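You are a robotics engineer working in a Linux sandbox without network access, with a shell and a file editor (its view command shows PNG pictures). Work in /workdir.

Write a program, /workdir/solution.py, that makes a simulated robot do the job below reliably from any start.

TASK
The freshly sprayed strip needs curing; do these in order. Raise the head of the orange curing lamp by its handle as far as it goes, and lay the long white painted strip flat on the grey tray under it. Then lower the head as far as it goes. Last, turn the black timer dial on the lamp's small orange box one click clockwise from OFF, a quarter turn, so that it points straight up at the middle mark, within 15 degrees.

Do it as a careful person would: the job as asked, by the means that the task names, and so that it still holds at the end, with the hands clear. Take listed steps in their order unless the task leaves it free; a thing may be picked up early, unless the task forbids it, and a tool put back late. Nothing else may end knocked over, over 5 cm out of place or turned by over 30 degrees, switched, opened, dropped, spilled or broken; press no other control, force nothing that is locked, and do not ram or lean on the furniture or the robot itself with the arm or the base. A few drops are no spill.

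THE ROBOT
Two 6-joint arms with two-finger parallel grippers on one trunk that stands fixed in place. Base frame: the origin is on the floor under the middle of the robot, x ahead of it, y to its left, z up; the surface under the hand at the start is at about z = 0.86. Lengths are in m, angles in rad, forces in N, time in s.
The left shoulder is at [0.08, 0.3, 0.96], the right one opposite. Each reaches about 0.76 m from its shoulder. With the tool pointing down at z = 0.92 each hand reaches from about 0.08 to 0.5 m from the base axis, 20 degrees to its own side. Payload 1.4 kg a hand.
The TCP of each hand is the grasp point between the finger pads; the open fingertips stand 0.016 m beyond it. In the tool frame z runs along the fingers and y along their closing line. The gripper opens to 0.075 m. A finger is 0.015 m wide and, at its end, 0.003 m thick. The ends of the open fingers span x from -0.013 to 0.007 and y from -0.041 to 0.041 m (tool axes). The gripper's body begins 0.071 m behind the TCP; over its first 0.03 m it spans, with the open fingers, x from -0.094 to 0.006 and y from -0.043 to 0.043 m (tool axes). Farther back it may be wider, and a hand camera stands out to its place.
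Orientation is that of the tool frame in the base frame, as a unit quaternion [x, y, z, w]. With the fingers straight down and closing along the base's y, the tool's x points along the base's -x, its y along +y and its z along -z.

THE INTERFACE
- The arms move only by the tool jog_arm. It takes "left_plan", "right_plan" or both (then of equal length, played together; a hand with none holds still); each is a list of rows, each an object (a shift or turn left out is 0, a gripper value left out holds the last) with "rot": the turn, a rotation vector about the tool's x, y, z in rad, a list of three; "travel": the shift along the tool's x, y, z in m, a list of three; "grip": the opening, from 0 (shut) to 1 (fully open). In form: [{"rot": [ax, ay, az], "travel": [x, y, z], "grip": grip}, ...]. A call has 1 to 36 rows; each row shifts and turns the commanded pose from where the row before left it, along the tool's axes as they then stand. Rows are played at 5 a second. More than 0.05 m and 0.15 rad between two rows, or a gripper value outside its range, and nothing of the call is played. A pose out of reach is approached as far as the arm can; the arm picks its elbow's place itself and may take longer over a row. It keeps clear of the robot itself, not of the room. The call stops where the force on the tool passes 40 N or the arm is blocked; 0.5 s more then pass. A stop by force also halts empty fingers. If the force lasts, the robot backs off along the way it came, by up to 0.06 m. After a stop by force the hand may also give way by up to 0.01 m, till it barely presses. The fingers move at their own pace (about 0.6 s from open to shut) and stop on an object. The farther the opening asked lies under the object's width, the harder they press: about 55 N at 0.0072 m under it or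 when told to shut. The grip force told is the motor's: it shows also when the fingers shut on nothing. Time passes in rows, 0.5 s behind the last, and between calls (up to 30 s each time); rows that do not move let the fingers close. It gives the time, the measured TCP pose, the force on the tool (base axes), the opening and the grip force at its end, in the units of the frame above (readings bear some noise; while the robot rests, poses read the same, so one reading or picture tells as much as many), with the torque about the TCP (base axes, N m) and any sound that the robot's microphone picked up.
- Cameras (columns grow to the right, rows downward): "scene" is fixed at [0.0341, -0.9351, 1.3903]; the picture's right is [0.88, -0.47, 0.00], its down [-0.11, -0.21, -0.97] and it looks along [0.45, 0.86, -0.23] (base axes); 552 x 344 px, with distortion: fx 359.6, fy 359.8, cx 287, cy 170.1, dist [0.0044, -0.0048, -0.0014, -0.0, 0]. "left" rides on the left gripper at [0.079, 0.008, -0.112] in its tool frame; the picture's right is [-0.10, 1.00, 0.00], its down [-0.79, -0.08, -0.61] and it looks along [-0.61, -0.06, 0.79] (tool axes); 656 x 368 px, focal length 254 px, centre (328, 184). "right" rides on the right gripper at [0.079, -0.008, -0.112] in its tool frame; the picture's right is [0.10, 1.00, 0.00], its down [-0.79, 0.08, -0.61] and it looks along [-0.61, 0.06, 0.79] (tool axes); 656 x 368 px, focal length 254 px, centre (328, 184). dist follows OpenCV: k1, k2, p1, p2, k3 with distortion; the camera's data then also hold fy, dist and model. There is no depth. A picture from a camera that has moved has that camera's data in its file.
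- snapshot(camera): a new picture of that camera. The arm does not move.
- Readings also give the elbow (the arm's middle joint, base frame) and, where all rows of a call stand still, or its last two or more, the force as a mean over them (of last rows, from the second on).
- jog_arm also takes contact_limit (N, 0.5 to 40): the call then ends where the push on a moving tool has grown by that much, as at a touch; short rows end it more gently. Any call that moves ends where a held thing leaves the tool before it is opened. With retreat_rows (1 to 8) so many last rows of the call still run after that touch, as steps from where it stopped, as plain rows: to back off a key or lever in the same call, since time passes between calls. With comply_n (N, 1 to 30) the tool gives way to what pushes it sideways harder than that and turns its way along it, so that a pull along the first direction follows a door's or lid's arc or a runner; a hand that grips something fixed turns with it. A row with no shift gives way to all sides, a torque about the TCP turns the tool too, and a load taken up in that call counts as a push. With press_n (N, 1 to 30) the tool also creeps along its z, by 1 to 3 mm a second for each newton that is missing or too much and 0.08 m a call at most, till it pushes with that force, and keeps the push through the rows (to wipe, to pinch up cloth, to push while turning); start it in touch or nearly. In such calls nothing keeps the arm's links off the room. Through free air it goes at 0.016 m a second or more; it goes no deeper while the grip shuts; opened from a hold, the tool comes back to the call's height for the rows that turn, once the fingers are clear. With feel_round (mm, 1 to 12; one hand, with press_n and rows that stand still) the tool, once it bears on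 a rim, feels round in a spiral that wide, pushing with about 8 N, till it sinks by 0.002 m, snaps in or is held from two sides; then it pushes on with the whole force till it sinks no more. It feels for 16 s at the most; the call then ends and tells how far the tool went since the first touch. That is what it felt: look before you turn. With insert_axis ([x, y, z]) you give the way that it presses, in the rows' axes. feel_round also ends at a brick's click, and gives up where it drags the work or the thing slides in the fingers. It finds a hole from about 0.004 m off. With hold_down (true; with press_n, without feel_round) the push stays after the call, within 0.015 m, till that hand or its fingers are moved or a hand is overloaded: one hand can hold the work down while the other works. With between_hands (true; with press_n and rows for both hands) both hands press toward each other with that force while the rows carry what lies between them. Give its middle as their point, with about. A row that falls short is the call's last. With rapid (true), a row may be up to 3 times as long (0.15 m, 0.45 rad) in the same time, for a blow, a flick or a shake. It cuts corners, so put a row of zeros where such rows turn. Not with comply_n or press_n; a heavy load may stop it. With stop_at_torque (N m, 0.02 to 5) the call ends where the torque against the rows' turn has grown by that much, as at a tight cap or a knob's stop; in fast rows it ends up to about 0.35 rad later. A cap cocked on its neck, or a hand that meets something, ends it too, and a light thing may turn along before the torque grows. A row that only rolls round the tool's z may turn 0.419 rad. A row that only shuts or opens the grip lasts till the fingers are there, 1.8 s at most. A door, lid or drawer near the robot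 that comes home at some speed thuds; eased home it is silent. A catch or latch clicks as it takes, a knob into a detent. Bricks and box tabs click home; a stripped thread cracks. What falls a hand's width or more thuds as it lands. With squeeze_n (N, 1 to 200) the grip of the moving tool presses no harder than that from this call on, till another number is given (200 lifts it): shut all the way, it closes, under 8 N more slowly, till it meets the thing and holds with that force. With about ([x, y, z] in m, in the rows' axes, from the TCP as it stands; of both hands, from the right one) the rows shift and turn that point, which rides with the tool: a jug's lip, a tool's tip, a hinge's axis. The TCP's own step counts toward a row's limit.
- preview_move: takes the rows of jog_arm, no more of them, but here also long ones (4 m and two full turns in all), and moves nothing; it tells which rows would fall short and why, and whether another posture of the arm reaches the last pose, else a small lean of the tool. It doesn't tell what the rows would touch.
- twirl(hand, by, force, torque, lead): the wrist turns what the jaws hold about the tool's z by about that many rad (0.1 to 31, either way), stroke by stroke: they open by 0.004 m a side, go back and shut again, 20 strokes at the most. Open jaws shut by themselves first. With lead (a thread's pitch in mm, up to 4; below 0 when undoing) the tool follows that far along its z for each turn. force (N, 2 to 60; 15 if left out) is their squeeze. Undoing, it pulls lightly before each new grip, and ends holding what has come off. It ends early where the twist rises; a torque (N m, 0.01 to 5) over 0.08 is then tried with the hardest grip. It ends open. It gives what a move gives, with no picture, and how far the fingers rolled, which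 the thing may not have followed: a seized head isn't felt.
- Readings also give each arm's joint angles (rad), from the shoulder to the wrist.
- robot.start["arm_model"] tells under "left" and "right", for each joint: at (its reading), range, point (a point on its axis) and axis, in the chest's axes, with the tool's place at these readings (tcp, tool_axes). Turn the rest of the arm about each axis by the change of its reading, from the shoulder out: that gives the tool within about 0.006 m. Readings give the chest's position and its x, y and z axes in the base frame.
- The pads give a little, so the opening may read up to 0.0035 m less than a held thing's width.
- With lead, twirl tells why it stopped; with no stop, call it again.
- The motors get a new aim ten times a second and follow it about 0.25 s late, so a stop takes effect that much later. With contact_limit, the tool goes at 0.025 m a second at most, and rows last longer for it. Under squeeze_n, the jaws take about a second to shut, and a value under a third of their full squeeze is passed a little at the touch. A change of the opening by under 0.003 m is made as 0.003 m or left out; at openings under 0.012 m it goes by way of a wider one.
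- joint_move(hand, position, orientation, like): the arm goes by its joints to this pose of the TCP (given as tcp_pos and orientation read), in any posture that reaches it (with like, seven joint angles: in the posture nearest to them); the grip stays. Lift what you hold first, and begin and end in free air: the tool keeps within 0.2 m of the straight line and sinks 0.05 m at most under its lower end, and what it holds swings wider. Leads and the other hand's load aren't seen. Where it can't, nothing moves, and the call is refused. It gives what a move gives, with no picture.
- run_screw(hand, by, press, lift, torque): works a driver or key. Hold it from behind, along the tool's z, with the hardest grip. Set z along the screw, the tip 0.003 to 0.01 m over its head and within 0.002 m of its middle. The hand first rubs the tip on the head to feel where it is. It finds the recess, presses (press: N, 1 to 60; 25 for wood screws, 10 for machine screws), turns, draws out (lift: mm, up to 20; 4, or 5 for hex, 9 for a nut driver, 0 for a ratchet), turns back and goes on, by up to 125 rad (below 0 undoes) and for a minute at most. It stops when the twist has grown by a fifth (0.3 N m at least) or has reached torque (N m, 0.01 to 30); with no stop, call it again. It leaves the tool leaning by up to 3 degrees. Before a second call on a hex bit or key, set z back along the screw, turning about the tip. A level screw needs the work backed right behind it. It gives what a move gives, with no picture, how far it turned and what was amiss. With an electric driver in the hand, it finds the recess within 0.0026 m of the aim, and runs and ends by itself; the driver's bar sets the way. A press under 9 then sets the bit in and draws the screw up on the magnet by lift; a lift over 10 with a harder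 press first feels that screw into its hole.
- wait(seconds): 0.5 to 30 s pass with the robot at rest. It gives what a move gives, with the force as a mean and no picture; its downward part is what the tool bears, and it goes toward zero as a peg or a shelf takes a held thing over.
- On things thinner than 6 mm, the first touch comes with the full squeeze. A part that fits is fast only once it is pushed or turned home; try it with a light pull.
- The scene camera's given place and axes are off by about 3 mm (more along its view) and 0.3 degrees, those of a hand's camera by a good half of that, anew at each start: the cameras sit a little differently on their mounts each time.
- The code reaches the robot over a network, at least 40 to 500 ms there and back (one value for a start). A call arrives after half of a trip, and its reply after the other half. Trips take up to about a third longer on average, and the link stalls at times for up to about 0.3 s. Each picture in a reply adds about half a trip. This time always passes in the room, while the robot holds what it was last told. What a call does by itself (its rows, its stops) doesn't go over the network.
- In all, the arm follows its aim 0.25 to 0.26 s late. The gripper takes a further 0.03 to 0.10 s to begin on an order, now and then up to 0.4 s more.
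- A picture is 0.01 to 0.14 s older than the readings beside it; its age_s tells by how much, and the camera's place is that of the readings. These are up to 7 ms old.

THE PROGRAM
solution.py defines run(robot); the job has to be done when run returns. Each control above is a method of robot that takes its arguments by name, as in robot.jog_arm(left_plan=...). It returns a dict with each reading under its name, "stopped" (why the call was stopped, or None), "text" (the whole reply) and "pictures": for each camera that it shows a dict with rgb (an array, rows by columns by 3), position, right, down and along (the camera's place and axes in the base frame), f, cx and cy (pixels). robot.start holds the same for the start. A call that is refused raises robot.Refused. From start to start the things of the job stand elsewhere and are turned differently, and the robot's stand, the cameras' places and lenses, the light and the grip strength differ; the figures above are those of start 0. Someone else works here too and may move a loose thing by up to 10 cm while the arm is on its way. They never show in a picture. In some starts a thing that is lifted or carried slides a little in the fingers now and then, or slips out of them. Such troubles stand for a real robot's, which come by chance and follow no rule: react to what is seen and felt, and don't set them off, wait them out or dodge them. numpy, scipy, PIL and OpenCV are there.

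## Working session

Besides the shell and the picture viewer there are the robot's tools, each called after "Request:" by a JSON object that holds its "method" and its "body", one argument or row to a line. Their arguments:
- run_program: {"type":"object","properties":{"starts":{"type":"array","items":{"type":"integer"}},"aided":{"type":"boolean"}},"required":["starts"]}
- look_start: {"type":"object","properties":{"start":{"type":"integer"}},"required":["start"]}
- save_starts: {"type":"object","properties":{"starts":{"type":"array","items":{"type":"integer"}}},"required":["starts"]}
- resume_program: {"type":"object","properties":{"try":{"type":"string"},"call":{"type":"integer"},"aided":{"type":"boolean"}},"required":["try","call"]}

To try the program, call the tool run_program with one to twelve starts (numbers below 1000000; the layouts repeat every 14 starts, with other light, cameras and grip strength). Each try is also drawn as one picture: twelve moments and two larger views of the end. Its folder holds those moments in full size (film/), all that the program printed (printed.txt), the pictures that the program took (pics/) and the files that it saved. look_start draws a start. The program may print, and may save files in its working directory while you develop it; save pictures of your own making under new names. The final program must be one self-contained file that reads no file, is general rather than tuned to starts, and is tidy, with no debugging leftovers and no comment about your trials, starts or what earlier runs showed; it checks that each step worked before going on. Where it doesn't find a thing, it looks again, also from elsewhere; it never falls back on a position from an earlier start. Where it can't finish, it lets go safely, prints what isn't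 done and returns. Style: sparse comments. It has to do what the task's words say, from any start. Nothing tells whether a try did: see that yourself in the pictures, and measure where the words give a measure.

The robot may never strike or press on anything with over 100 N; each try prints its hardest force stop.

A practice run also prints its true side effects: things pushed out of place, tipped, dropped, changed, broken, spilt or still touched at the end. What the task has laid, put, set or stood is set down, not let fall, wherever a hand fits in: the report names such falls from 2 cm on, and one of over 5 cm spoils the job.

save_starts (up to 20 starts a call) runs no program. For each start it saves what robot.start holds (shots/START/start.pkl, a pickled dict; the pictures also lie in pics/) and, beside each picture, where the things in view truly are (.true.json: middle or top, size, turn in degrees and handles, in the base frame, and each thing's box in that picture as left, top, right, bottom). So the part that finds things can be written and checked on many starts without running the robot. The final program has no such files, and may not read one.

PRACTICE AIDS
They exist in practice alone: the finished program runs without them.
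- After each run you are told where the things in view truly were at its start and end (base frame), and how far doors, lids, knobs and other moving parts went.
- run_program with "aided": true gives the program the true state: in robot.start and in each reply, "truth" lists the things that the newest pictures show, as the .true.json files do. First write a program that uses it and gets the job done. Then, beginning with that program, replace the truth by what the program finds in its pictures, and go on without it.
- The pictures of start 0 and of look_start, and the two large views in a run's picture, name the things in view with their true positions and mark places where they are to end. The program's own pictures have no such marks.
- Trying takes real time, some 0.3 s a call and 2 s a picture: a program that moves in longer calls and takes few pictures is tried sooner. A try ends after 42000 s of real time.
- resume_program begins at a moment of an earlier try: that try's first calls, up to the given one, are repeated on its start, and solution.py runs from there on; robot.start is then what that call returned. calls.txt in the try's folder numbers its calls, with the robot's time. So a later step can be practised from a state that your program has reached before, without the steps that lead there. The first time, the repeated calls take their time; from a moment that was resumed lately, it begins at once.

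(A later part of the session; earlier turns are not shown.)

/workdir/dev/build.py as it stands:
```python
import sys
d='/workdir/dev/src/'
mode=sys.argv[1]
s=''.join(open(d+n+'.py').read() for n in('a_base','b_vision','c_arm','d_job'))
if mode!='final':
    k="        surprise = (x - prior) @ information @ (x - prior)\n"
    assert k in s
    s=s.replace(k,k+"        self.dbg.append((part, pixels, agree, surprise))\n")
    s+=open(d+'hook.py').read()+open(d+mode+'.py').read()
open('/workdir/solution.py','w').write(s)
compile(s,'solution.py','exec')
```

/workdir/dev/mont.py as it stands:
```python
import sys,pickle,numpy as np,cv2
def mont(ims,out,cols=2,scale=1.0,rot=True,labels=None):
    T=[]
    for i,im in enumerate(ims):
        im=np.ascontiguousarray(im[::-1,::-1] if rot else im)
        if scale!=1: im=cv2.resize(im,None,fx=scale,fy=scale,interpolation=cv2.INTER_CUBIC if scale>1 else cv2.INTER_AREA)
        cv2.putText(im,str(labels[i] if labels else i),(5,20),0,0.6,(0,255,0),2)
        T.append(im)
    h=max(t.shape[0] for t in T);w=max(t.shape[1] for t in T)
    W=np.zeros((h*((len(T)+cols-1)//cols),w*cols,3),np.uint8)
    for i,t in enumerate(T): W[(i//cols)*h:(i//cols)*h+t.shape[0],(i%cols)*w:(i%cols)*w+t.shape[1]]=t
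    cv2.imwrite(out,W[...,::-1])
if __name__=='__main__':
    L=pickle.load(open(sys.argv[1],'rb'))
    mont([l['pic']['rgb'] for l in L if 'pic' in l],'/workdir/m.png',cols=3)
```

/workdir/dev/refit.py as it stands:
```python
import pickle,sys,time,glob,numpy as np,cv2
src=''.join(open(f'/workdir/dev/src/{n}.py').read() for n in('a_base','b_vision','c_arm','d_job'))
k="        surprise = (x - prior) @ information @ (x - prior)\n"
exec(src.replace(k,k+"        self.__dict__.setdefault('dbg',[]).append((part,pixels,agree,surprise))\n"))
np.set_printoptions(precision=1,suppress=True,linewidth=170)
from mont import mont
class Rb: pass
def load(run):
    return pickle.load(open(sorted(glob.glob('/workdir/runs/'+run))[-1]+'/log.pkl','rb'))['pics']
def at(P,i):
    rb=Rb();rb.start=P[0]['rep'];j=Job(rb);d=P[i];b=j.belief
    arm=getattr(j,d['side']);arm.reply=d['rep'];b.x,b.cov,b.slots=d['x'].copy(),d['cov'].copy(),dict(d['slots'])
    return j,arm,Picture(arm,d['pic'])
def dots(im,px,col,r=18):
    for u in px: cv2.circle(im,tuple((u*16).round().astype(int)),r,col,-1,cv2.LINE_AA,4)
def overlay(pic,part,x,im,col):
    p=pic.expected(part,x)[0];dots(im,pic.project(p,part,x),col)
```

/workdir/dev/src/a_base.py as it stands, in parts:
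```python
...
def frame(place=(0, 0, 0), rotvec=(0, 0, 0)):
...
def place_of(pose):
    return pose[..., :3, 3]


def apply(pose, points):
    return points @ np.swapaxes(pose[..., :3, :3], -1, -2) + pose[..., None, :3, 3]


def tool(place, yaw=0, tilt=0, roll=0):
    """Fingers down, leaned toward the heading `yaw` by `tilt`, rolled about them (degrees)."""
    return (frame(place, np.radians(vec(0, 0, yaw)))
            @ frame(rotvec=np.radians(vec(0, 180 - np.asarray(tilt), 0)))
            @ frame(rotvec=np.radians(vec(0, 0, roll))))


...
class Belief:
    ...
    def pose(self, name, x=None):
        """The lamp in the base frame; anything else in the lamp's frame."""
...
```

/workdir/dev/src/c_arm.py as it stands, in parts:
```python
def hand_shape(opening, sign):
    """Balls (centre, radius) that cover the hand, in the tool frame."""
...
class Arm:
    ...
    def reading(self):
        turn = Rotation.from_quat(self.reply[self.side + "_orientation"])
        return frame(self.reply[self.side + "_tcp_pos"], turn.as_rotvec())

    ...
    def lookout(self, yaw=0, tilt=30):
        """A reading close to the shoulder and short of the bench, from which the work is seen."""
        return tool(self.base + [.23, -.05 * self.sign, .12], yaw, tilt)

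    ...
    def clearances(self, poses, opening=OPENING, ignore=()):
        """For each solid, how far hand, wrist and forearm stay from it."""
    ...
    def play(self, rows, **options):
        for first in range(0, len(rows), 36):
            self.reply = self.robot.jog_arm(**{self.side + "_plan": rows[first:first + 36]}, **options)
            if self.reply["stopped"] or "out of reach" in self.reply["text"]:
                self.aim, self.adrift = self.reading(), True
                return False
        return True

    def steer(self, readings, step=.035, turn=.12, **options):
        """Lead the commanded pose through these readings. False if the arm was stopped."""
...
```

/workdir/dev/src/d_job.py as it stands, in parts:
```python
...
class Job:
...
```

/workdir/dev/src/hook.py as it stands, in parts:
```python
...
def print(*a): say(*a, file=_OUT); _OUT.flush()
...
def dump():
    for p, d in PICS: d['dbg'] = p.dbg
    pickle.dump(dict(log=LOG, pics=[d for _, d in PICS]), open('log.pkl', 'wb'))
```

View /workdir/runs/014_start12/film.png

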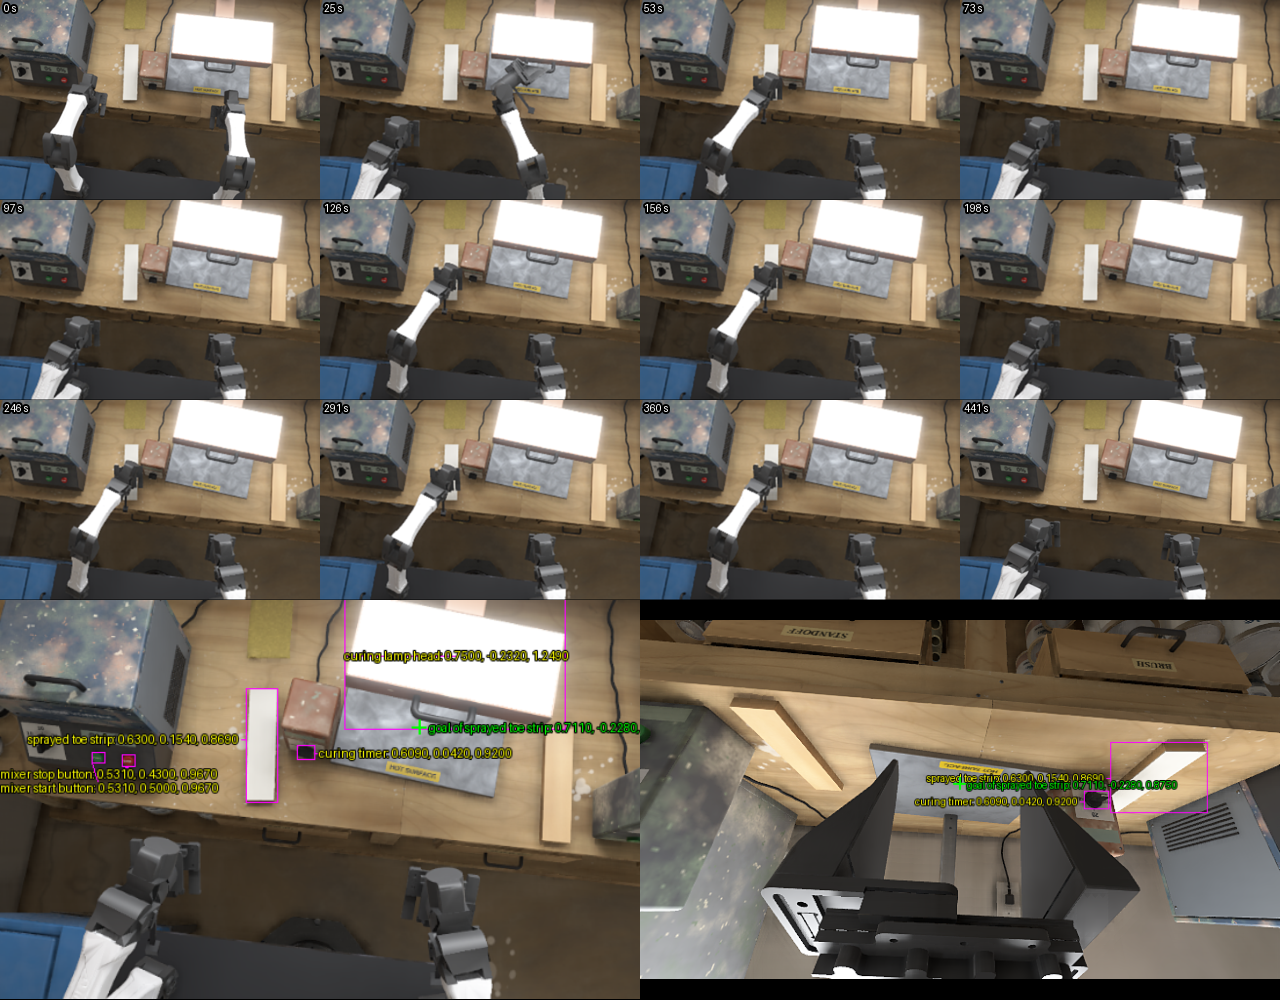

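```bash
cd /workdir/dev && ls ../runs/014_start12/film; cat > t6.py <<'E'
from refit import *
R=pickle.load(open('/workdir/runs/014_start12/log.pkl','rb'));P=R['pics'];L=R['log']
for l in L:
    r=l['rep']
    if l['side']=='left' and np.abs(r['left_contact_force'][0])>11:
        i=max(k for k,p in enumerate(P) if p['rep']['time_s']<r['time_s'])
        j,arm,_=at(P,min(i+1,len(P)-1));arm=j.left;arm.reply=r;p=arm.pose()
        F=np.array(r['left_contact_force']);T=np.array(r['left_wrist_torque']);Rm=arm.reading()[:3,:3]
        f,t=Rm.T@F,Rm.T@T;c=np.cross(f,t)/(f@f)
        corner=apply(inv(p),np.array([[-.12,.312,.172],[-.12,.312,.1]]))*1000
        print(r['time_s'],place_of(p)*1000,'F',F,'line pt',c*1000,'dir',f/norm(f)*10,'timer corner in tool',corner[0],corner[1],'model clr %.0f'%(arm.clearances(p,.075,('strip','bench')).min()*1000))
E
python3 t6.py | head -24; python3 - <<'E'
import cv2,glob
f=sorted(glob.glob('/workdir/runs/014_start12/film/*'));im=[cv2.imread(f[k]) for k in (2,6,8,1)]
print(im[0].shape)
h,w=im[0].shape[:2]
def c(i,x,y,s=.3): return cv2.resize(im[i][int(y*h):int((y+s*1.3)*h),int(x*w):int((x+s)*w)],(560,440),interpolation=cv2.INTER_CUBIC)
cv2.imwrite('/workdir/m.png',cv2.vconcat([cv2.hconcat([c(0,.27,.22),c(1,.27,.22)]),cv2.hconcat([c(2,.27,.22),c(3,.48,.22)])]))
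E
```

```text
00_0s.png
01_25s.png
02_53s.png
03_73s.png
04_97s.png
05_126s.png
06_156s.png
07_198s.png
08_246s.png
09_291s.png
10_360s.png
11_441s.png
52.5 [-172.4  360.6   65. ] F [-13.3   2.7   6.1] line pt [-84.7 -45.3 -60.9] dir [ 5.   1.9 -8.4] timer corner in tool [-98.3 -51.6 -65.1] [-60.1 -52.   -4. ] model clr 20
53.5 [-171.9  360.9   63.3] F [-25.4   7.6   8.9] line pt [-75.3 -38.5 -69.5] dir [ 5.7  2.9 -7.7] timer corner in tool [-98.4 -51.7 -67.3] [-60.5 -52.2  -6.1] model clr 18
54.5 [-159.4  356.1   55.1] F [-25.    6.1  12.2] line pt [-73.2 -45.  -51. ] dir [ 4.6  2.2 -8.6] timer corner in tool [-93.2 -48.4 -78.4] [-54.2 -47.5 -17.9] model clr 8
55.7 [-159.4  356.1   55.1] F [-25.9   5.8  11.1] line pt [-77.6 -44.6 -58.2] dir [ 5.1  2.1 -8.4] timer corner in tool [-93.2 -48.4 -78.4] [-54.2 -47.5 -17.9] model clr 8
57.1 [-164.8  358.5   61.5] F [-21.4   3.5   2.7] line pt [-43.3 -31.9 -62.4] dir [ 7.6  1.9 -6.2] timer corner in tool [-91.1 -48.2 -75.9] [-55.2 -49.3 -13.5] model clr 8
77.7 [-172.9  364.3   73.8] F [-19.3   7.    4.8] line pt [-63.3 -30.2 -68.6] dir [ 5.9  3.7 -7.1] timer corner in tool [-92.9 -57.3 -57.1] [-53.5 -57.9   3.2] model clr 25
78.7 [-142.9  359.9   68.6] F [-16.1   6.1   9. ] line pt [-73.4 -46.  -44.1] dir [ 3.2  3.3 -8.9] timer corner in tool [-74.5 -53.3 -71.6] [-31.4 -51.3 -14. ] model clr 1
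79.7 [-141.5  357.3   66.1] F [-11.6   5.4  13. ] line pt [-99.3 -61.9 -17.8] dir [ 0.   2.8 -9.6] timer corner in tool [-75.9 -52.2 -72.4] [-31.9 -49.1 -15.5] model clr 2
102.8 [-175.   359.8   64.9] F [-16.3   4.9   1.9] line pt [-53.  -24.8 -69.2] dir [ 6.9  3.3 -6.5] timer corner in tool [-98.2 -55.4 -63.6] [-58.4 -55.8  -3.6] model clr 23
103.8 [-173.8  361.5   63.8] F [-24.1   6.1   8.5] line pt [-73.4 -38.8 -63. ] dir [ 5.5  2.5 -8. ] timer corner in tool [-98.  -55.8 -65.7] [-58.8 -56.3  -5.4] model clr 22
104.8 [-167.2  360.3   60.4] F [-24.8   7.4  11.2] line pt [-73.7 -44.8 -56. ] dir [ 4.7  2.8 -8.4] timer corner in tool [-94.2 -55.4 -71.2] [-54.4 -55.2 -11.2] model clr 17
105.9 [-167.2  360.2   60.4] F [-25.7   6.8  10.6] line pt [-81.6 -45.9 -63.4] dir [ 5.   2.6 -8.3] timer corner in tool [-94.2 -55.3 -71.2] [-54.4 -55.1 -11.2] model clr 17
107.3 [-172.4  362.    66.2] F [-20.3   5.8   4.7] line pt [-52.8 -32.5 -64.2] dir [ 6.6  3.  -6.9] timer corner in tool [-92.6 -55.4 -69.1] [-55.7 -56.7  -7.3] model clr 17
124.6 [-169.9  360.2   59.5] F [-12.1   3.5   1.8] line pt [-48.6 -23.9 -60.7] dir [ 6.7  3.2 -6.7] timer corner in tool [-96.6 -54.8 -71.6] [-57.  -55.4 -11.5] model clr 18
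125.6 [-169.1  361.6   58.7] F [-16.6   4.6   3.6] line pt [-61.3 -31.6 -67.8] dir [ 6.4  2.9 -7.1] timer corner in tool [-96.8 -55.2 -72.8] [-57.4 -55.9 -12.4] model clr 18
126.5 [-168.5  361.6   57.9] F [-16.3   4.3   8.6] line pt [-91.7 -59.5 -62.3] dir [ 4.3  2.4 -8.7] timer corner in tool [-96.4 -55.5 -73.9] [-57.2 -56.  -13.5] model clr 17
127.5 [-168.2  361.9   57.2] F [-22.2   4.6  10.2] line pt [-80.7 -47.3 -57.4] dir [ 4.8  2.  -8.5] timer corner in tool [-96.4 -55.7 -74.7] [-57.3 -56.2 -14.3] model clr 17
128.5 [-158.7  360.    52.9] F [-24.6   5.9   8.7] line pt [-61.9 -39.8 -52.9] dir [ 5.3  2.6 -8.1] timer corner in tool [-91.1 -56.1 -80.9] [-50.6 -54.8 -21.4] model clr 10
129.5 [-158.5  360.1   52.9] F [-20.3   3.9  11.7] line pt [-89.6 -56.8 -49.6] dir [ 3.8  1.9 -9.1] timer corner in tool [-91.  -55.9 -81.1] [-50.4 -54.8 -21.6] model clr 10
130.9 [-158.5  360.1   52.9] F [-20.5   4.   12. ] line pt [-89.2 -56.3 -48.6] dir [ 3.7  1.9 -9.1] timer corner in tool [-91.  -55.9 -81.1] [-50.4 -54.8 -21.6] model clr 10
132.3 [-162.7  361.6   58.5] F [-18.9   2.7   2.6] line pt [-49.1 -35.6 -64. ] dir [ 7.2  2.  -6.6] timer corner in tool [-88.8 -56.1 -78.4] [-50.5 -56.2 -17.5] model clr 10
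156.1 [-176.9  358.4   55. ] F [-11.6   1.9   4.6] line pt [-71.6 -37.1 -53.2] dir [ 5.3  1.8 -8.3] timer corner in tool [-103.8  -56.2  -71.7] [-64.2 -56.2 -11.6] model clr 23
158.0 [-175.8  358.3   53.8] F [-13.1   2.5   8.6] line pt [-118.8  -70.5  -57.2] dir [ 3.4  1.8 -9.2] timer corner in tool [-103.9  -56.2  -72.7] [-63.9 -56.2 -12.9] model clr 22
159.0 [-175.5  358.5   53.4] F [-13.    1.4   9.9] line pt [-119.7  -70.2  -42.2] dir [ 2.8  1.  -9.6] timer corner in tool [-104.   -56.4  -72.8] [-63.8 -56.3 -13.1] model clr 23
(400, 640, 3)
```

View /workdir/m.png

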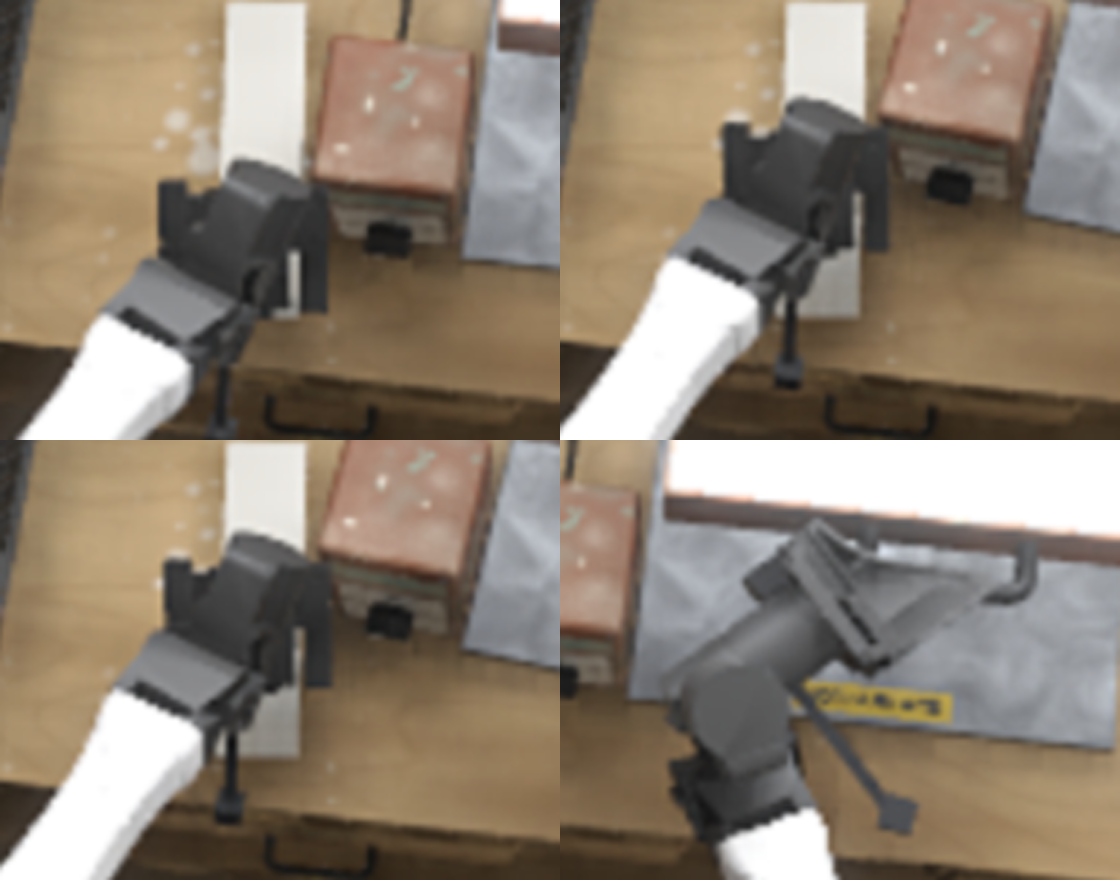

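```bash
cd /workdir/dev && cat > src/x5.py <<'E'
def run(robot):
    job = Job(robot); arm = job.right; out = []
    arm.steer([frame((0, 0, .03)) @ arm.aim, frame((-.08, 0, .04)) @ arm.aim, arm.lookout()])
    for pose in (tool((.22, -.5, 1.15), -25, 0), tool((.22, -.52, 1.17), -25, 0, 90), tool((.22, -.52, 1.17), -25, 0, -90), tool((.25, -.6, 1.25), -70, 70, 0)):
        arm.steer([pose]); arm.play([{}])
        out.append((arm.reading(), robot.snapshot(camera='scene')['pictures']['scene']))
    pickle.dump(out, open('hand.pkl', 'wb'))
E
python3 build.py x5
```

```text
(no output)
```

Request:
{"method": "run_program", "body": {
  "starts": [2],
  "aided": true
}}

```text
start 2: the program ran to its end; ended at 14 s after 13 calls; force stops 0; side effects: none; picture: runs/015_start2/film.png
truly, at the start (base frame, m): curing lamp head middle [0.729, -0.17, 1.206], slid to 0.055 (shut 0.0, open 0.1); sprayed toe strip middle [0.6, 0.257, 0.869], turned -10.0 degrees; curing tray top [0.69, -0.17, 0.875], turned -90.0 degrees; curing timer middle [0.559, 0.087, 0.92], turned to -0.0 degrees (shut 0.0, open 180.0); bare filler strip middle [0.61, -0.51, 0.869], turned -180.0 degrees; brush drawer middle [0.623, 0.15, 0.674], slid to 0.0 (shut 0.0, open 0.32); standoff drawer middle [0.623, -0.45, 0.674], slid to 0.0 (shut 0.0, open 0.32); spray button middle [0.485, -0.663, 0.93], slid to -0.0 (shut 0.0, open 0.004); booth fan switch middle [0.479, -0.663, 1.025], turned to 0.0 degrees (shut 0.0, open 90.0); curing lamp middle [0.73, -0.114, 1.127], turned -90.0 degrees; paint mixer middle [0.69, 0.57, 0.995], turned -90.0 degrees
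truly, at the end (base frame, m): curing lamp head middle [0.729, -0.17, 1.206], slid to 0.055 (shut 0.0, open 0.1); sprayed toe strip middle [0.6, 0.257, 0.869], turned -10.0 degrees; curing tray top [0.69, -0.17, 0.875], turned -90.0 degrees; curing timer middle [0.559, 0.087, 0.92], turned to -0.0 degrees (shut 0.0, open 180.0); booth fan switch middle [0.479, -0.663, 1.025], turned to 0.0 degrees (shut 0.0, open 90.0); brush drawer middle [0.623, 0.15, 0.674], slid to 0.0 (shut 0.0, open 0.32); spray button middle [0.485, -0.663, 0.93], slid to -0.0 (shut 0.0, open 0.004); paint mixer middle [0.69, 0.57, 0.995], turned -90.0 degrees
truly, parts that move: curing lamp head slides from 0 (shut) to 100 (open) mm: 55 at the start, 55 to 55 on the way, 55 at the end; curing timer turns from 0 (shut) to 180 (open) degrees: -0 at the start, -0 to -0 on the way, -0 at the end; brush drawer slides from 0 (shut) to 320 (open) mm: 0 at the start, 0 to 0 on the way, 0 at the end; standoff drawer slides from 0 (shut) to 320 (open) mm: 0 at the start, 0 to 0 on the way, 0 at the end; spray button slides from 0 (shut) to 4 (open) mm: -0 at the start, -0 to -0 on the way, -0 at the end; booth fan switch turns from 0 (shut) to 90 (open) degrees: 0 at the start, 0 to 0 on the way, 0 at the end
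```

```bash
cd /workdir/dev && cat > t7.py <<'E'
from refit import *
out=pickle.load(open('/workdir/runs/015_start2/hand.pkl','rb'));ims=[]
for T,s in out:
    A=np.array([s['right'],s['down'],s['along']]);S=5
    def pr(p):
        c=(apply(T,np.atleast_2d(p))-s['position'])@A.T;return c[:,:2]/c[:,2:]*s['f']+[s['cx'],s['cy']],c[:,2]
    c=pr([-.02,0,-.09])[0][0];x0,y0=(c-[65,55]).astype(int)
    im=cv2.warpAffine(s['rgb'],np.array([[S,0,-(x0-.5)*S],[0,S,-(y0-.5)*S]],float),(130*S,110*S),flags=cv2.INTER_CUBIC)
    im=np.clip(255*(im/255.)**.6,0,255).astype(np.uint8)
    H=hand_shape(.075,-1);u,z=pr(H[:,:3])
    for p,d,r in zip(u,z,H[:,3]): cv2.circle(im,tuple(((p-[x0,y0])*S).round().astype(int)),int(r/d*s['f']*S),(0,255,0),1,cv2.LINE_AA)
    ims.append(im)
mont(ims,'/workdir/m.png',cols=2)
E
python3 t7.py
```

```text
(no output)
```

View /workdir/m.png

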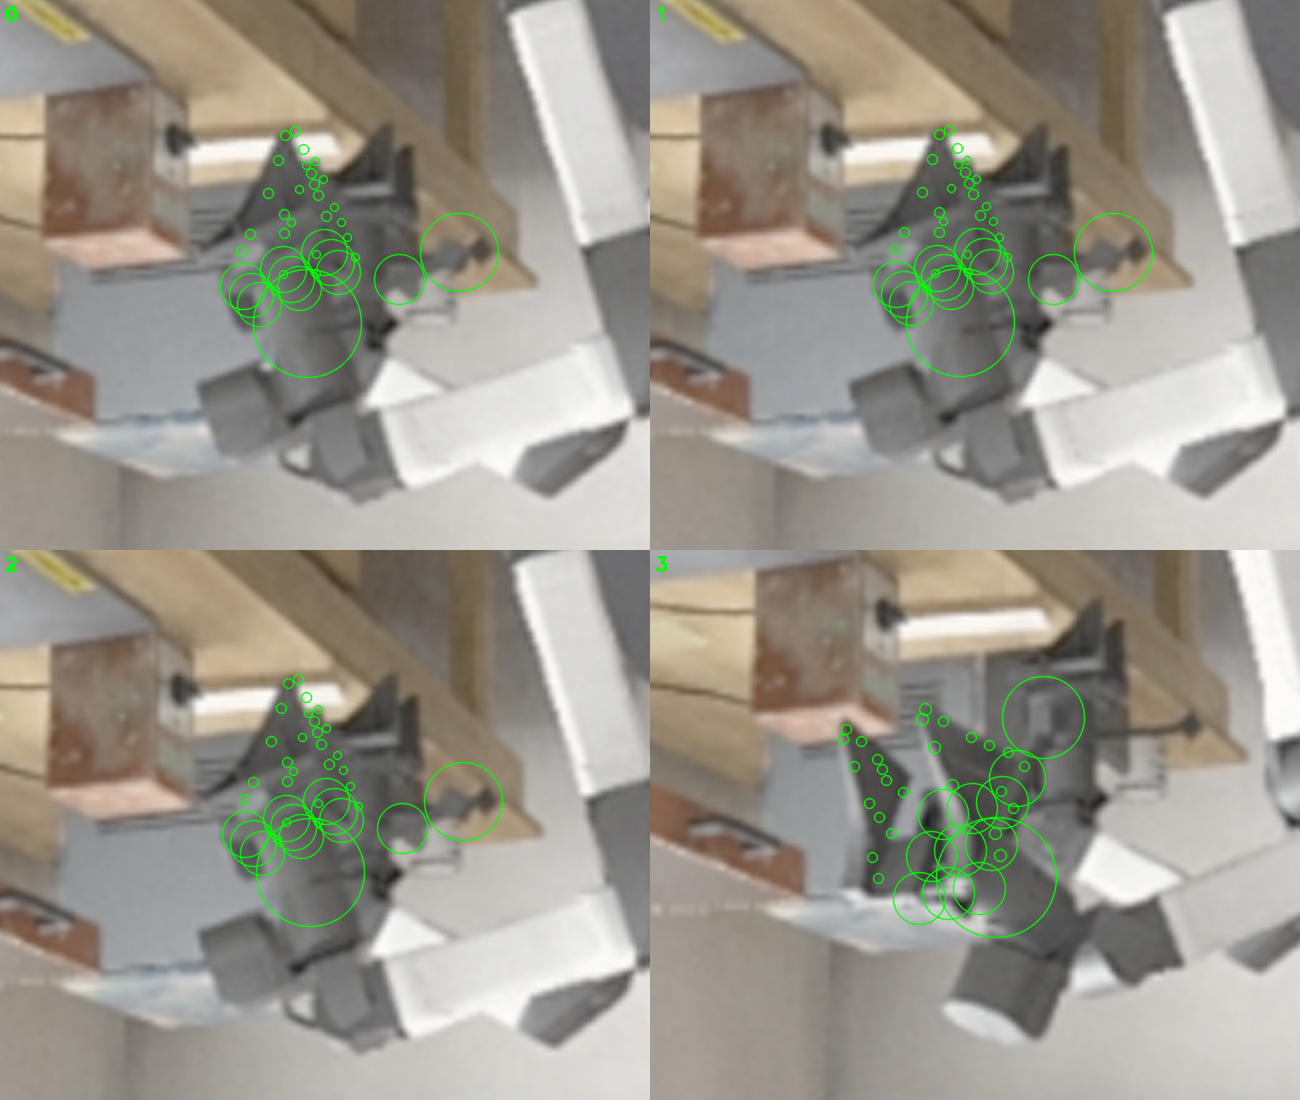

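```bash
cd /workdir && for s in 0 1 2 3 4 5 6 7 8 10 11; do echo "== $s"; awk '/>> find_strip/{f=1} f&&/strip (OK|FAIL)/{printf "%s ", $0; print ""; f=0} /hold \[|TAKE|push_strip|stopped|strip FAIL|lamp FAIL/{print}' runs/014_start$s/dev.txt | grep -v "stopped in row" | cut -c1-120 | sed 's/  */ /g'; done
```

```text
== 0
 pic 6 strip OK q1.00 n82 s0 [-88.7 456.4 9.5] [-39.5 0.1 0.1] 
 hold [ 3.9 0. 12.2] tilt 29 goal [-205.1 139.4 9.5] [ 0. 0. -89.5]
 pic 10 strip OK q0.99 n82 s1 [-116. 455.6 9.3] [-42.3 0. 0.1] 
 hold [-11.8 0. 12.2] tilt 30 goal [-204.1 123. 9.5] [ 0. 0. -89.4]
 pic 11 lamp FAIL q0.55 n77 s1 [ 641.8 -219.8 859.2] [0.2]
 pic 13 strip OK q1.00 n82 s0 [-200.9 125.2 9.4] [-89.3 0.1 -0. ] 
 hold [-5.4 0. 12.2] tilt 30 goal [-85.1 1.6 24. ] [ 0. 0. 87.9]
 TAKE FAILED
 pic 16 strip OK q1.00 n82 s0 [-177.2 74.3 9.6] [-89.6 0.1 0. ] 
 hold [-4.9 0. 12.2] tilt 30 goal [-86.2 1.7 24. ] [ 0. 0. 87.8]
 pic 19 strip OK q1.00 n49 s0 [-90.1 5.5 24. ] [-91.5 -0. -0. ] 
>> push_strip
 pic 21 strip OK q1.00 n53 s0 [-1.5 6. 24. ] [-89.8 -0. 0. ] 
== 1
 pic 6 strip OK q0.99 n82 s0 [-104.4 460.3 9.5] [ 2.5 -0. 0.1] 
 hold [-6.2 0. 12.3] tilt 27 goal [-202.3 106.1 9.5] [ 0. 0. -89.5]
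 pic 8 lamp FAIL None [ 591. -220.9 859.6] [0.1]
 pic 9 strip OK q1.00 n82 s0 [-199. 105.9 9.5] [-88.8 0.1 -0. ] 
 hold [-4.9 0. 12.2] tilt 29 goal [-50.4 0.6 24. ] [ 0. 0. 88.7]
 pic 11 lamp FAIL q0.32 n34 s1 [ 592.1 -219.4 860.4] [0.2]
 pic 12 lamp FAIL q0.37 n35 s3 [ 592.1 -219.4 860.5] [0.2]
 pic 13 lamp FAIL q0.33 n33 s4 [ 592.1 -219.3 860.5] [0.2]
 pic 14 strip OK q1.00 n61 s0 [-50. 0.6 24.2] [-91.4 0.1 0. ] 
>> push_strip
 pic 16 strip OK q0.96 n52 s0 [ -0.9 -46.1 24. ] [-89.8 -0. 0. ] 
 pic 17 strip OK q0.94 n53 s0 [ -0.7 -45.9 24.1] [-89.8 0. 0. ] 
 pic 19 lamp FAIL q0.50 n64 s2 [ 592.5 -219.6 860.5] [0.3]
== 2
 pic 2 lamp FAIL q0.32 n149 s9 [ 617.6 -677.2 859.8] [44.7]
 pic 6 strip OK q1.00 n82 s1 [-87.6 426.2 9.4] [-10.3 -0. 0.1] 
 hold [-14.1 0. 12.2] tilt 31 goal [-206.4 129.9 9.5] [ 0. 0. -89.3]
 pic 8 strip FAIL q0.67 n51 s3 [-89.1 426.7 9.7] [-10.2 -0. 0.2]
 pic 9 strip FAIL q0.76 n75 s34 [-89.3 426.7 9.7] [-10.2 -0. 0.2]
 TAKE FAILED
 pic 10 strip OK q1.00 n82 s1 [-12. 393.1 9.4] [-9.3 0. 0.1] 
 hold [-53. 0. 12.1] tilt 34 goal [-204.2 89.1 9.5] [ 0. 0. -89.2]
 pic 13 strip OK q1.00 n82 s0 [-201.5 89.3 9.4] [-88.2 -0.1 -0. ] 
 hold [-41.4 0. 12. ] tilt 35 goal [-104.1 13.2 24. ] [ 0. 0. 75.8]
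 pic 16 strip OK q1.00 n55 s0 [-106.7 15. 23.9] [76.1 0.1 0. ] 
>> push_strip
 pic 18 strip OK q0.98 n57 s0 [-1.2 12.1 24. ] [-89.5 -0.1 0. ] 
== 3
 pic 6 strip OK q0.92 n78 s0 [-107.3 472.7 9.6] [32.9 -0.1 -0. ] 
 hold [-9.3 0. 12.2] tilt 30 goal [-203.9 123.1 9.5] [ 0. 0. -89.4]
 pic 7 lamp FAIL None [ 640.4 -218.7 859.3] [0.2]
 pic 8 lamp FAIL None [ 639.9 -218.3 860.1] [0.3]
 pic 9 strip OK q1.00 n82 s0 [-200.9 126.7 9.4] [-88.6 -0.1 0. ] 
 hold [-5.7 0. 12.2] tilt 30 goal [-90.1 2.4 24. ] [ 0. 0. 87.2]
 pic 12 strip OK q0.88 n64 s0 [-91.1 -46. 24. ] [88.1 0.1 -0. ] 
 hold [109.1 0. 11.2] tilt 45 goal [-87.4 0.8 24. ] [ 0. 0. 88.5]
 pic 13 lamp FAIL q0.28 n50 s0 [ 641.2 -216.9 861. ] [0.4]
 pic 13 strip FAIL q0.52 n44 s18 [-91.1 -46. 24. ] [88.1 0.1 -0. ]
 pic 14 strip FAIL q0.59 n44 s14 [-91. -45.9 24. ] [88.1 0.1 -0. ]
 TAKE FAILED
 pic 15 strip OK q0.98 n61 s1 [ -8.4 -53.2 23.7] [-91.3 -0.1 -0. ] 
 pic 16 strip OK q1.00 n61 s0 [ -8.4 -53.1 23.8] [-91.2 -0.1 -0. ] 
== 4
 pic 6 strip OK q1.00 n78 s1 [-66.4 439.5 9.4] [-36.2 0. 0.1] 
 hold [-11.1 0. 12.2] tilt 31 goal [-204.2 125. 9.5] [ 0. 0. -89.4]
 pic 9 strip OK q1.00 n82 s0 [-206.5 405.5 9.4] [-84.8 -0. 0. ] 
 hold [-7.1 0. 12.2] tilt 30 goal [-204.9 133.4 9.5] [ 0. 0. -89.4]
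 pic 12 strip OK q1.00 n82 s0 [-202. 135.1 9.3] [-88.9 -0.1 -0. ] 
 hold [-7.6 0. 12.2] tilt 31 goal [-95.3 4. 24. ] [ 0. 0. 85.5]
 pic 16 strip OK q0.99 n70 s0 [-97.1 5.4 23.8] [86.9 0.1 0. ] 
>> push_strip
 pic 18 strip OK q1.00 n60 s0 [-5.9 6.2 24. ] [-89.6 -0.1 0. ] 
== 5
 pic 2 lamp FAIL q0.31 n156 s18 [ 626.7 -679.9 860.2] [40.1]
 pic 6 strip OK q0.99 n82 s0 [-137.1 460.3 9.5] [14.8 -0. 0. ] 
 hold [-21.8 0. 12.1] tilt 33 goal [-213.7 134. 9.5] [ 0. 0. -89.1]
 pic 9 strip OK q1.00 n82 s0 [-211.7 137.1 9.3] [-89.2 -0.1 -0.1] 
 hold [-56.4 0. 12. ] tilt 35 goal [-105.4 16.8 24. ] [ 0. 0. 72.]
 pic 12 strip OK q1.00 n73 s0 [-105.5 16.1 23.9] [71.6 0.1 0. ] 
>> push_strip
 pic 14 strip OK q0.98 n61 s0 [-2.1 7. 23.9] [-89.5 -0.1 -0. ] 
 pic 18 lamp FAIL q0.94 n155 s33 [ 689.4 -168.6 861.2] [-0.1]
 pic 19 lamp FAIL q0.17 n131 s2 [ 626.1 -685. 860.2] [39.1]
 pic 20 lamp FAIL q0.83 n175 s33 [ 690.5 -171.6 861. ] [-0.3]
 pic 21 lamp FAIL q0.17 n168 s2 [ 631.7 -693.9 860.2] [34.3]
== 6
 pic 6 strip OK q0.97 n78 s0 [-21.1 454.7 9.4] [16.5 0. 0.1] 
 hold [-24.3 0. 12.1] tilt 32 goal [-202.6 99.4 9.5] [ 0. 0. -89.4]
 pic 7 lamp FAIL None [ 641.3 -171. 859.4] [0.]
 pic 8 lamp FAIL None [ 641.7 -171. 860.4] [0.]
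 pic 9 strip OK q1.00 n82 s0 [-198.7 101.9 9.6] [-89.1 0.1 -0. ] 
 hold [-13.5 0. 12.2] tilt 32 goal [-95. 3.4 24. ] [ 0. 0. 85.5]
 pic 12 strip OK q1.00 n76 s0 [-95.6 5.7 24. ] [85.6 -0. 0. ] 
>> push_strip
 pic 14 strip OK q0.97 n67 s0 [-4.1 6.3 24.2] [-89.8 0.1 0. ] 
== 7
 pic 2 lamp FAIL q0.25 n159 s11 [ 597.1 -644.3 860. ] [45.]
 pic 3 lamp FAIL q0.25 n237 s6 [744.1 775.3 860. ] [-33.9]
 pic 4 lamp FAIL q0.11 n161 s1 [ 618.2 -685.3 860. ] [33.7]
 pic 9 strip OK q1.00 n73 s10 [-45.2 469.9 9.4] [-6.1 -0. 0. ] 
 hold [-34.1 0. 12.1] tilt 33 goal [-210.9 109.5 9.5] [ 0. 0. -89.7]
 pic 10 strip FAIL q0.81 n63 s1 [-45.6 470.6 9.4] [-6.1 -0. 0.1]
 pic 11 strip FAIL q0.78 n63 s0 [-45.7 470.6 9.4] [-6.1 -0. 0.1]
 TAKE FAILED
 pic 12 strip OK q1.00 n72 s10 [-45.9 470.4 9.4] [-6.1 -0. 0.1] 
 hold [-32.8 0. 12.1] tilt 33 goal [-210.4 108.3 9.5] [ 0. 0. -89.7]
 pic 13 strip FAIL q0.66 n64 s0 [-46. 470.4 9.4] [-6.2 -0. 0.1]
 pic 15 lamp FAIL None [ 689.3 -170.2 860.7] [-0.3]
 pic 16 lamp FAIL None [ 689.3 -170.2 860.8] [-0.3]
 pic 17 strip OK q1.00 n82 s1 [-208.3 113. 9.2] [-89.3 -0.1 -0.1] 
 hold [-61. 0. 12.] tilt 35 goal [-105.8 18.5 24. ] [ 0. 0. 70.6]
 pic 20 strip OK q1.00 n72 s1 [-107.2 16.6 23.8] [70.3 0.1 0.1] 
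>> push_strip
 pic 21 strip FAIL q0.53 n77 s21 [-107.2 16.5 23.8] [70.3 0.1 0.1]
 pic 22 strip FAIL q0.58 n76 s22 [-107.2 16.5 23.8] [70.3 0.1 0.1]
 pic 23 strip OK q1.00 n64 s1 [-54.9 -55.8 23.8] [72.5 0.2 0.1] 
>> push_strip
 pic 25 strip OK q1.00 n56 s0 [ -0.3 -64.5 24. ] [87.7 0.1 0. ] 
 pic 26 strip OK q1.00 n57 s0 [ -0.5 -65.1 24. ] [87.6 0.1 0. ] 
== 8
 pic 2 lamp FAIL q0.15 n178 s6 [ 637.5 -688.9 860. ] [35.3]
 pic 6 strip OK q1.00 n82 s1 [-99.2 455.1 9.4] [9.6 0. 0.1] 
 hold [-13.5 0. 12.2] tilt 31 goal [-207.3 131.8 9.5] [ 0. 0. -89.3]
 pic 8 lamp FAIL None [ 690.1 -170.1 859.3] [-0.]
 pic 9 strip OK q1.00 n82 s1 [-202.1 135.6 9.2] [-88.8 -0.2 -0.1] 
 hold [-45.2 0. 12. ] tilt 35 goal [-104.5 14.1 24. ] [ 0. 0. 74.9]
 pic 11 strip FAIL q0.84 n67 s34 [-202.8 139.5 9.4] [-88.5 -0.2 -0.1]
 pic 12 lamp FAIL q0.63 n38 s2 [ 689.9 -170. 860. ] [-0.]
 pic 12 strip FAIL q0.74 n66 s26 [-202.8 139.5 9.4] [-88.5 -0.2 -0.1]
 TAKE FAILED
 pic 13 strip OK q1.00 n79 s1 [-176. 197.6 9.2] [-88.6 -0.2 -0.1] 
 hold [-77.7 0. 11.9] tilt 36 goal [-101.1 13.9 24. ] [ 0. 0. 75.7]
 pic 14 strip FAIL q0.87 n82 s0 [-175.9 197.8 9.2] [-88.6 -0.2 -0.1]
 pic 15 strip FAIL q0.87 n82 s0 [-175.8 197.9 9.2] [-88.6 -0.2 -0.1]
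 TAKE FAILED
 pic 16 strip OK q1.00 n82 s1 [-175.8 197.9 9.2] [-88.7 -0.2 -0.1] 
 hold [-78.3 0. 11.9] tilt 36 goal [-101.3 14.2 24. ] [ 0. 0. 75.5]
 pic 17 strip FAIL q0.86 n79 s1 [-175.8 197.9 9.2] [-88.7 -0.2 -0.1]
 pic 18 strip FAIL q0.86 n79 s1 [-175.8 197.9 9.2] [-88.7 -0.2 -0.1]
 TAKE FAILED
 pic 19 strip OK q1.00 n82 s1 [-175.9 197.8 9.2] [-88.7 -0.2 -0.1] 
 hold [-79.3 0. 11.9] tilt 36 goal [-101.3 13.8 24. ] [ 0. 0. 75.5]
 pic 20 strip FAIL q0.88 n82 s0 [-175.9 197.9 9.2] [-88.7 -0.2 -0.1]
 pic 21 strip FAIL q0.89 n82 s1 [-175.8 197.9 9.2] [-88.7 -0.2 -0.1]
 TAKE FAILED
 pic 22 strip OK q1.00 n82 s2 [-175.9 197.9 9.2] [-88.7 -0.2 -0.1] 
 hold [-78.8 0. 11.9] tilt 36 goal [-101.1 14.2 24. ] [ 0. 0. 75.5]
 pic 23 strip FAIL q0.88 n82 s0 [-175.9 197.9 9.2] [-88.7 -0.2 -0.1]
 pic 24 strip FAIL q0.90 n82 s1 [-175.9 197.9 9.2] [-88.7 -0.2 -0.1]
 TAKE FAILED
 pic 25 strip OK q1.00 n82 s1 [-175.9 197.9 9.2] [-88.7 -0.2 -0.1] 
 hold [-78.4 0. 11.9] tilt 36 goal [-101.3 13.9 24. ] [ 0. 0. 75.5]
 pic 26 strip FAIL q0.90 n81 s1 [-175.8 197.9 9.2] [-88.8 -0.2 -0.1]
 pic 30 strip OK q0.99 n82 s0 [-100.1 19.1 23.9] [75.7 0.1 -0. ] 
>> push_strip
 pic 31 lamp FAIL q0.57 n172 s2 [ 689.2 -170.4 860.4] [-0.1]
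 pic 32 strip OK q1.00 n52 s0 [-3. 17.7 24. ] [-89.4 -0.1 -0. ] 
== 10
 pic 6 strip OK q1.00 n82 s0 [-108.4 460.4 9.4] [-33.1 0.1 0.1] 
 hold [-8.9 0. 12.2] tilt 30 goal [-204.3 128.4 9.5] [ 0. 0. -89.4]
 pic 9 strip OK q1.00 n82 s0 [-199.9 131. 9.5] [-88.8 0.1 -0. ] 
 hold [-11.1 0. 12.1] tilt 32 goal [-99. 6.2 24. ] [ 0. 0. 83.4]
 pic 12 strip OK q0.99 n81 s0 [-99.6 7.6 23.9] [83.9 0. 0. ] 
>> push_strip
 pic 14 strip OK q0.98 n57 s0 [-1.4 6.7 24. ] [-90.2 -0. 0. ] 
 pic 18 lamp FAIL q0.96 n155 s32 [ 639.9 -219.7 860.5] [0.]
 pic 20 lamp FAIL q0.85 n176 s45 [ 640.2 -221.6 860. ] [-0.2]
== 11
 pic 8 strip OK q1.00 n82 s0 [ -2.2 432.8 9.5] [12.7 -0.1 0. ] 
 hold [-62.7 0. 12. ] tilt 35 goal [-205.9 99.2 9.5] [ 0. 0. -89.]
 pic 10 lamp FAIL None [ 690.9 -221.5 858.7] [-0.1]
 pic 11 strip OK q1.00 n82 s1 [-201.8 106.2 9.2] [-88.4 -0.2 -0.1] 
 hold [-28.9 0. 12.1] tilt 34 goal [-104.2 13.7 24. ] [ 0. 0. 76.4]
 pic 14 strip OK q1.00 n46 s0 [-112.1 -13.8 23.9] [77.4 0.2 0. ] 
 hold [ 3.1 0. 11.5] tilt 42 goal [-103.4 11.7 24. ] [ 0. 0. 77.6]
 pic 15 lamp FAIL q0.05 n56 s7 [ 690.4 -221. 859.6] [-0.1]
 pic 15 strip FAIL q0.29 n66 s3 [-112.1 -13.8 23.9] [77.4 0.2 0. ]
 TAKE FAILED
 pic 17 strip OK q1.00 n51 s0 [-62.1 -21.8 23.9] [78.7 0.2 0. ] 
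>> push_strip
 pic 19 strip OK q1.00 n62 s0 [ -2.4 -23. 24. ] [-90. -0.1 -0. ] 
```

```bash
cd /workdir/dev && cat > show2.py <<'E'
import pickle,sys,glob,numpy as np,cv2
from mont import mont
ims=[];labels=[];cache={}
for a in sys.argv[2:]:
    s,i=a.split(':');run=f'/workdir/runs/{sys.argv[1]}_start{s}'
    P=cache.get(run) or cache.setdefault(run,pickle.load(open(run+'/log.pkl','rb'))['pics']);p=P[int(i)]
    im=p['pic']['rgb'].copy()
    for part,px,ag,_ in p['dbg']:
        for u,g in zip(px,ag): cv2.circle(im,tuple((u*16).round().astype(int)),18,((0,255,0) if part!='strip' else (0,90,255)) if g else (255,0,255),-1,cv2.LINE_AA,4)
    ims.append(im);labels.append(a)
n=len(ims);mont(ims,'/workdir/m.png',cols=2 if n<=6 else 3,scale=1 if n<=6 else .8,labels=labels)
E
python3 show2.py 014 1:16 3:12 11:14 8:14 7:10 2:8
```

```text
(no output)
```

View /workdir/m.png

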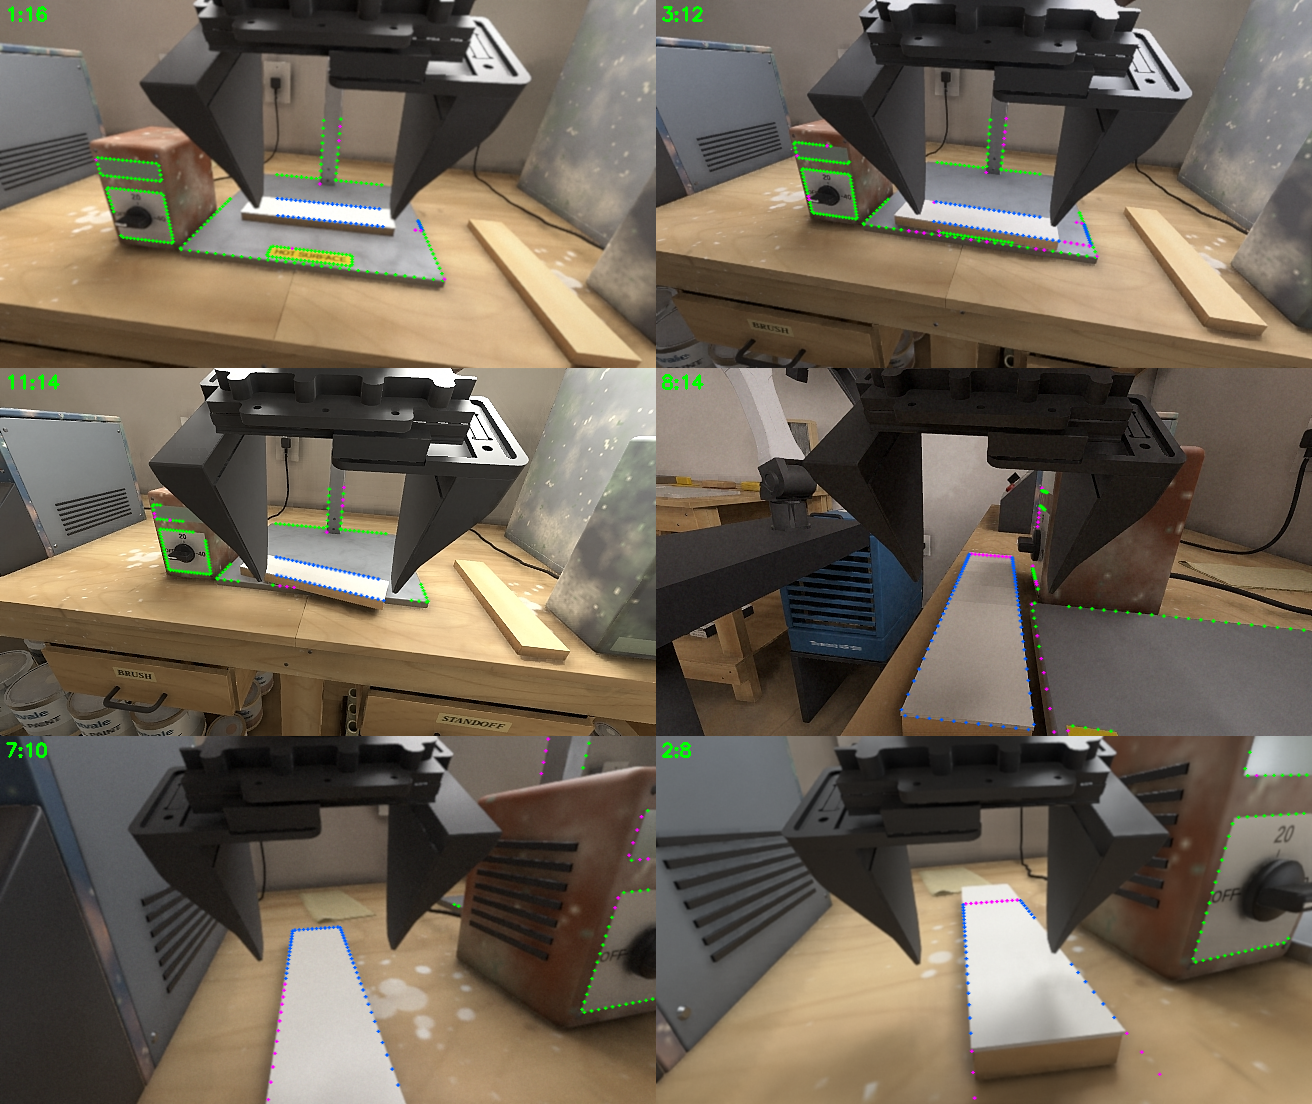

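```bash
cd /workdir/dev && python3 show2.py 014 7:2 7:3 7:4 7:5 5:18 5:19 && grep "pic [2-8] " ../runs/014_start7/dev.txt | cut -c1-100; grep -A3 "pic 1[7-9] \|pic 2[0-2] " ../runs/014_start5/dev.txt | grep pic | cut -c1-100
```

```text
    pic 2 lamp FAIL q0.25 n159 s11 [ 597.1 -644.3  860. ] [45.]
    pic 3 lamp FAIL q0.25 n237 s6 [744.1 775.3 860. ] [-33.9]
    pic 4 lamp FAIL q0.11 n161 s1 [ 618.2 -685.3  860. ] [33.7]
    pic 5 lamp OK q0.88 n276 s3 [ 688.5 -158.7  860.8] [1.3]
    pic 5 bench OK q1.00 n75 s0 [-240.2] []
    pic 6 lamp OK q0.89 n112 s1 [ 691.8 -166.   863.5] [0.3]
    pic 6 head OK q0.93 n68 s1 [54.8] []
    pic 7 lamp OK q0.94 n79 s3 [ 692.6 -167.9  863.9] [0.]
    pic 7 head OK q0.87 n30 s6 [54.9] []
    pic 8 lamp OK q0.91 n76 s0 [ 689.5 -166.9  862.8] [0.2]
    pic 8 head OK q0.95 n40 s3 [1.1] []
    pic 17 lamp OK q0.96 n75 s1 [ 690.8 -168.4  861.2] [-0.1]
    pic 17 head OK q0.95 n42 s3 [100.2] []
    pic 18 lamp FAIL q0.94 n155 s33 [ 689.4 -168.6  861.2] [-0.1]
    pic 19 lamp FAIL q0.17 n131 s2 [ 626.1 -685.   860.2] [39.1]
    pic 19 lamp OK q0.85 n258 s1 [ 690.5 -171.6  861. ] [-0.3]
    pic 19 bench OK q1.00 n63 s0 [-239.3] []
    pic 20 lamp FAIL q0.83 n175 s33 [ 690.5 -171.6  861. ] [-0.3]
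    pic 21 lamp FAIL q0.17 n168 s2 [ 631.7 -693.9  860.2] [34.3]
    pic 21 lamp OK q0.95 n257 s1 [ 690.3 -171.3  861.2] [-0.3]
    pic 21 bench OK q1.00 n63 s0 [-239.3] []
    pic 22 lamp OK q0.89 n151 s19 [ 690.8 -172.3  861.8] [-0.4]
```

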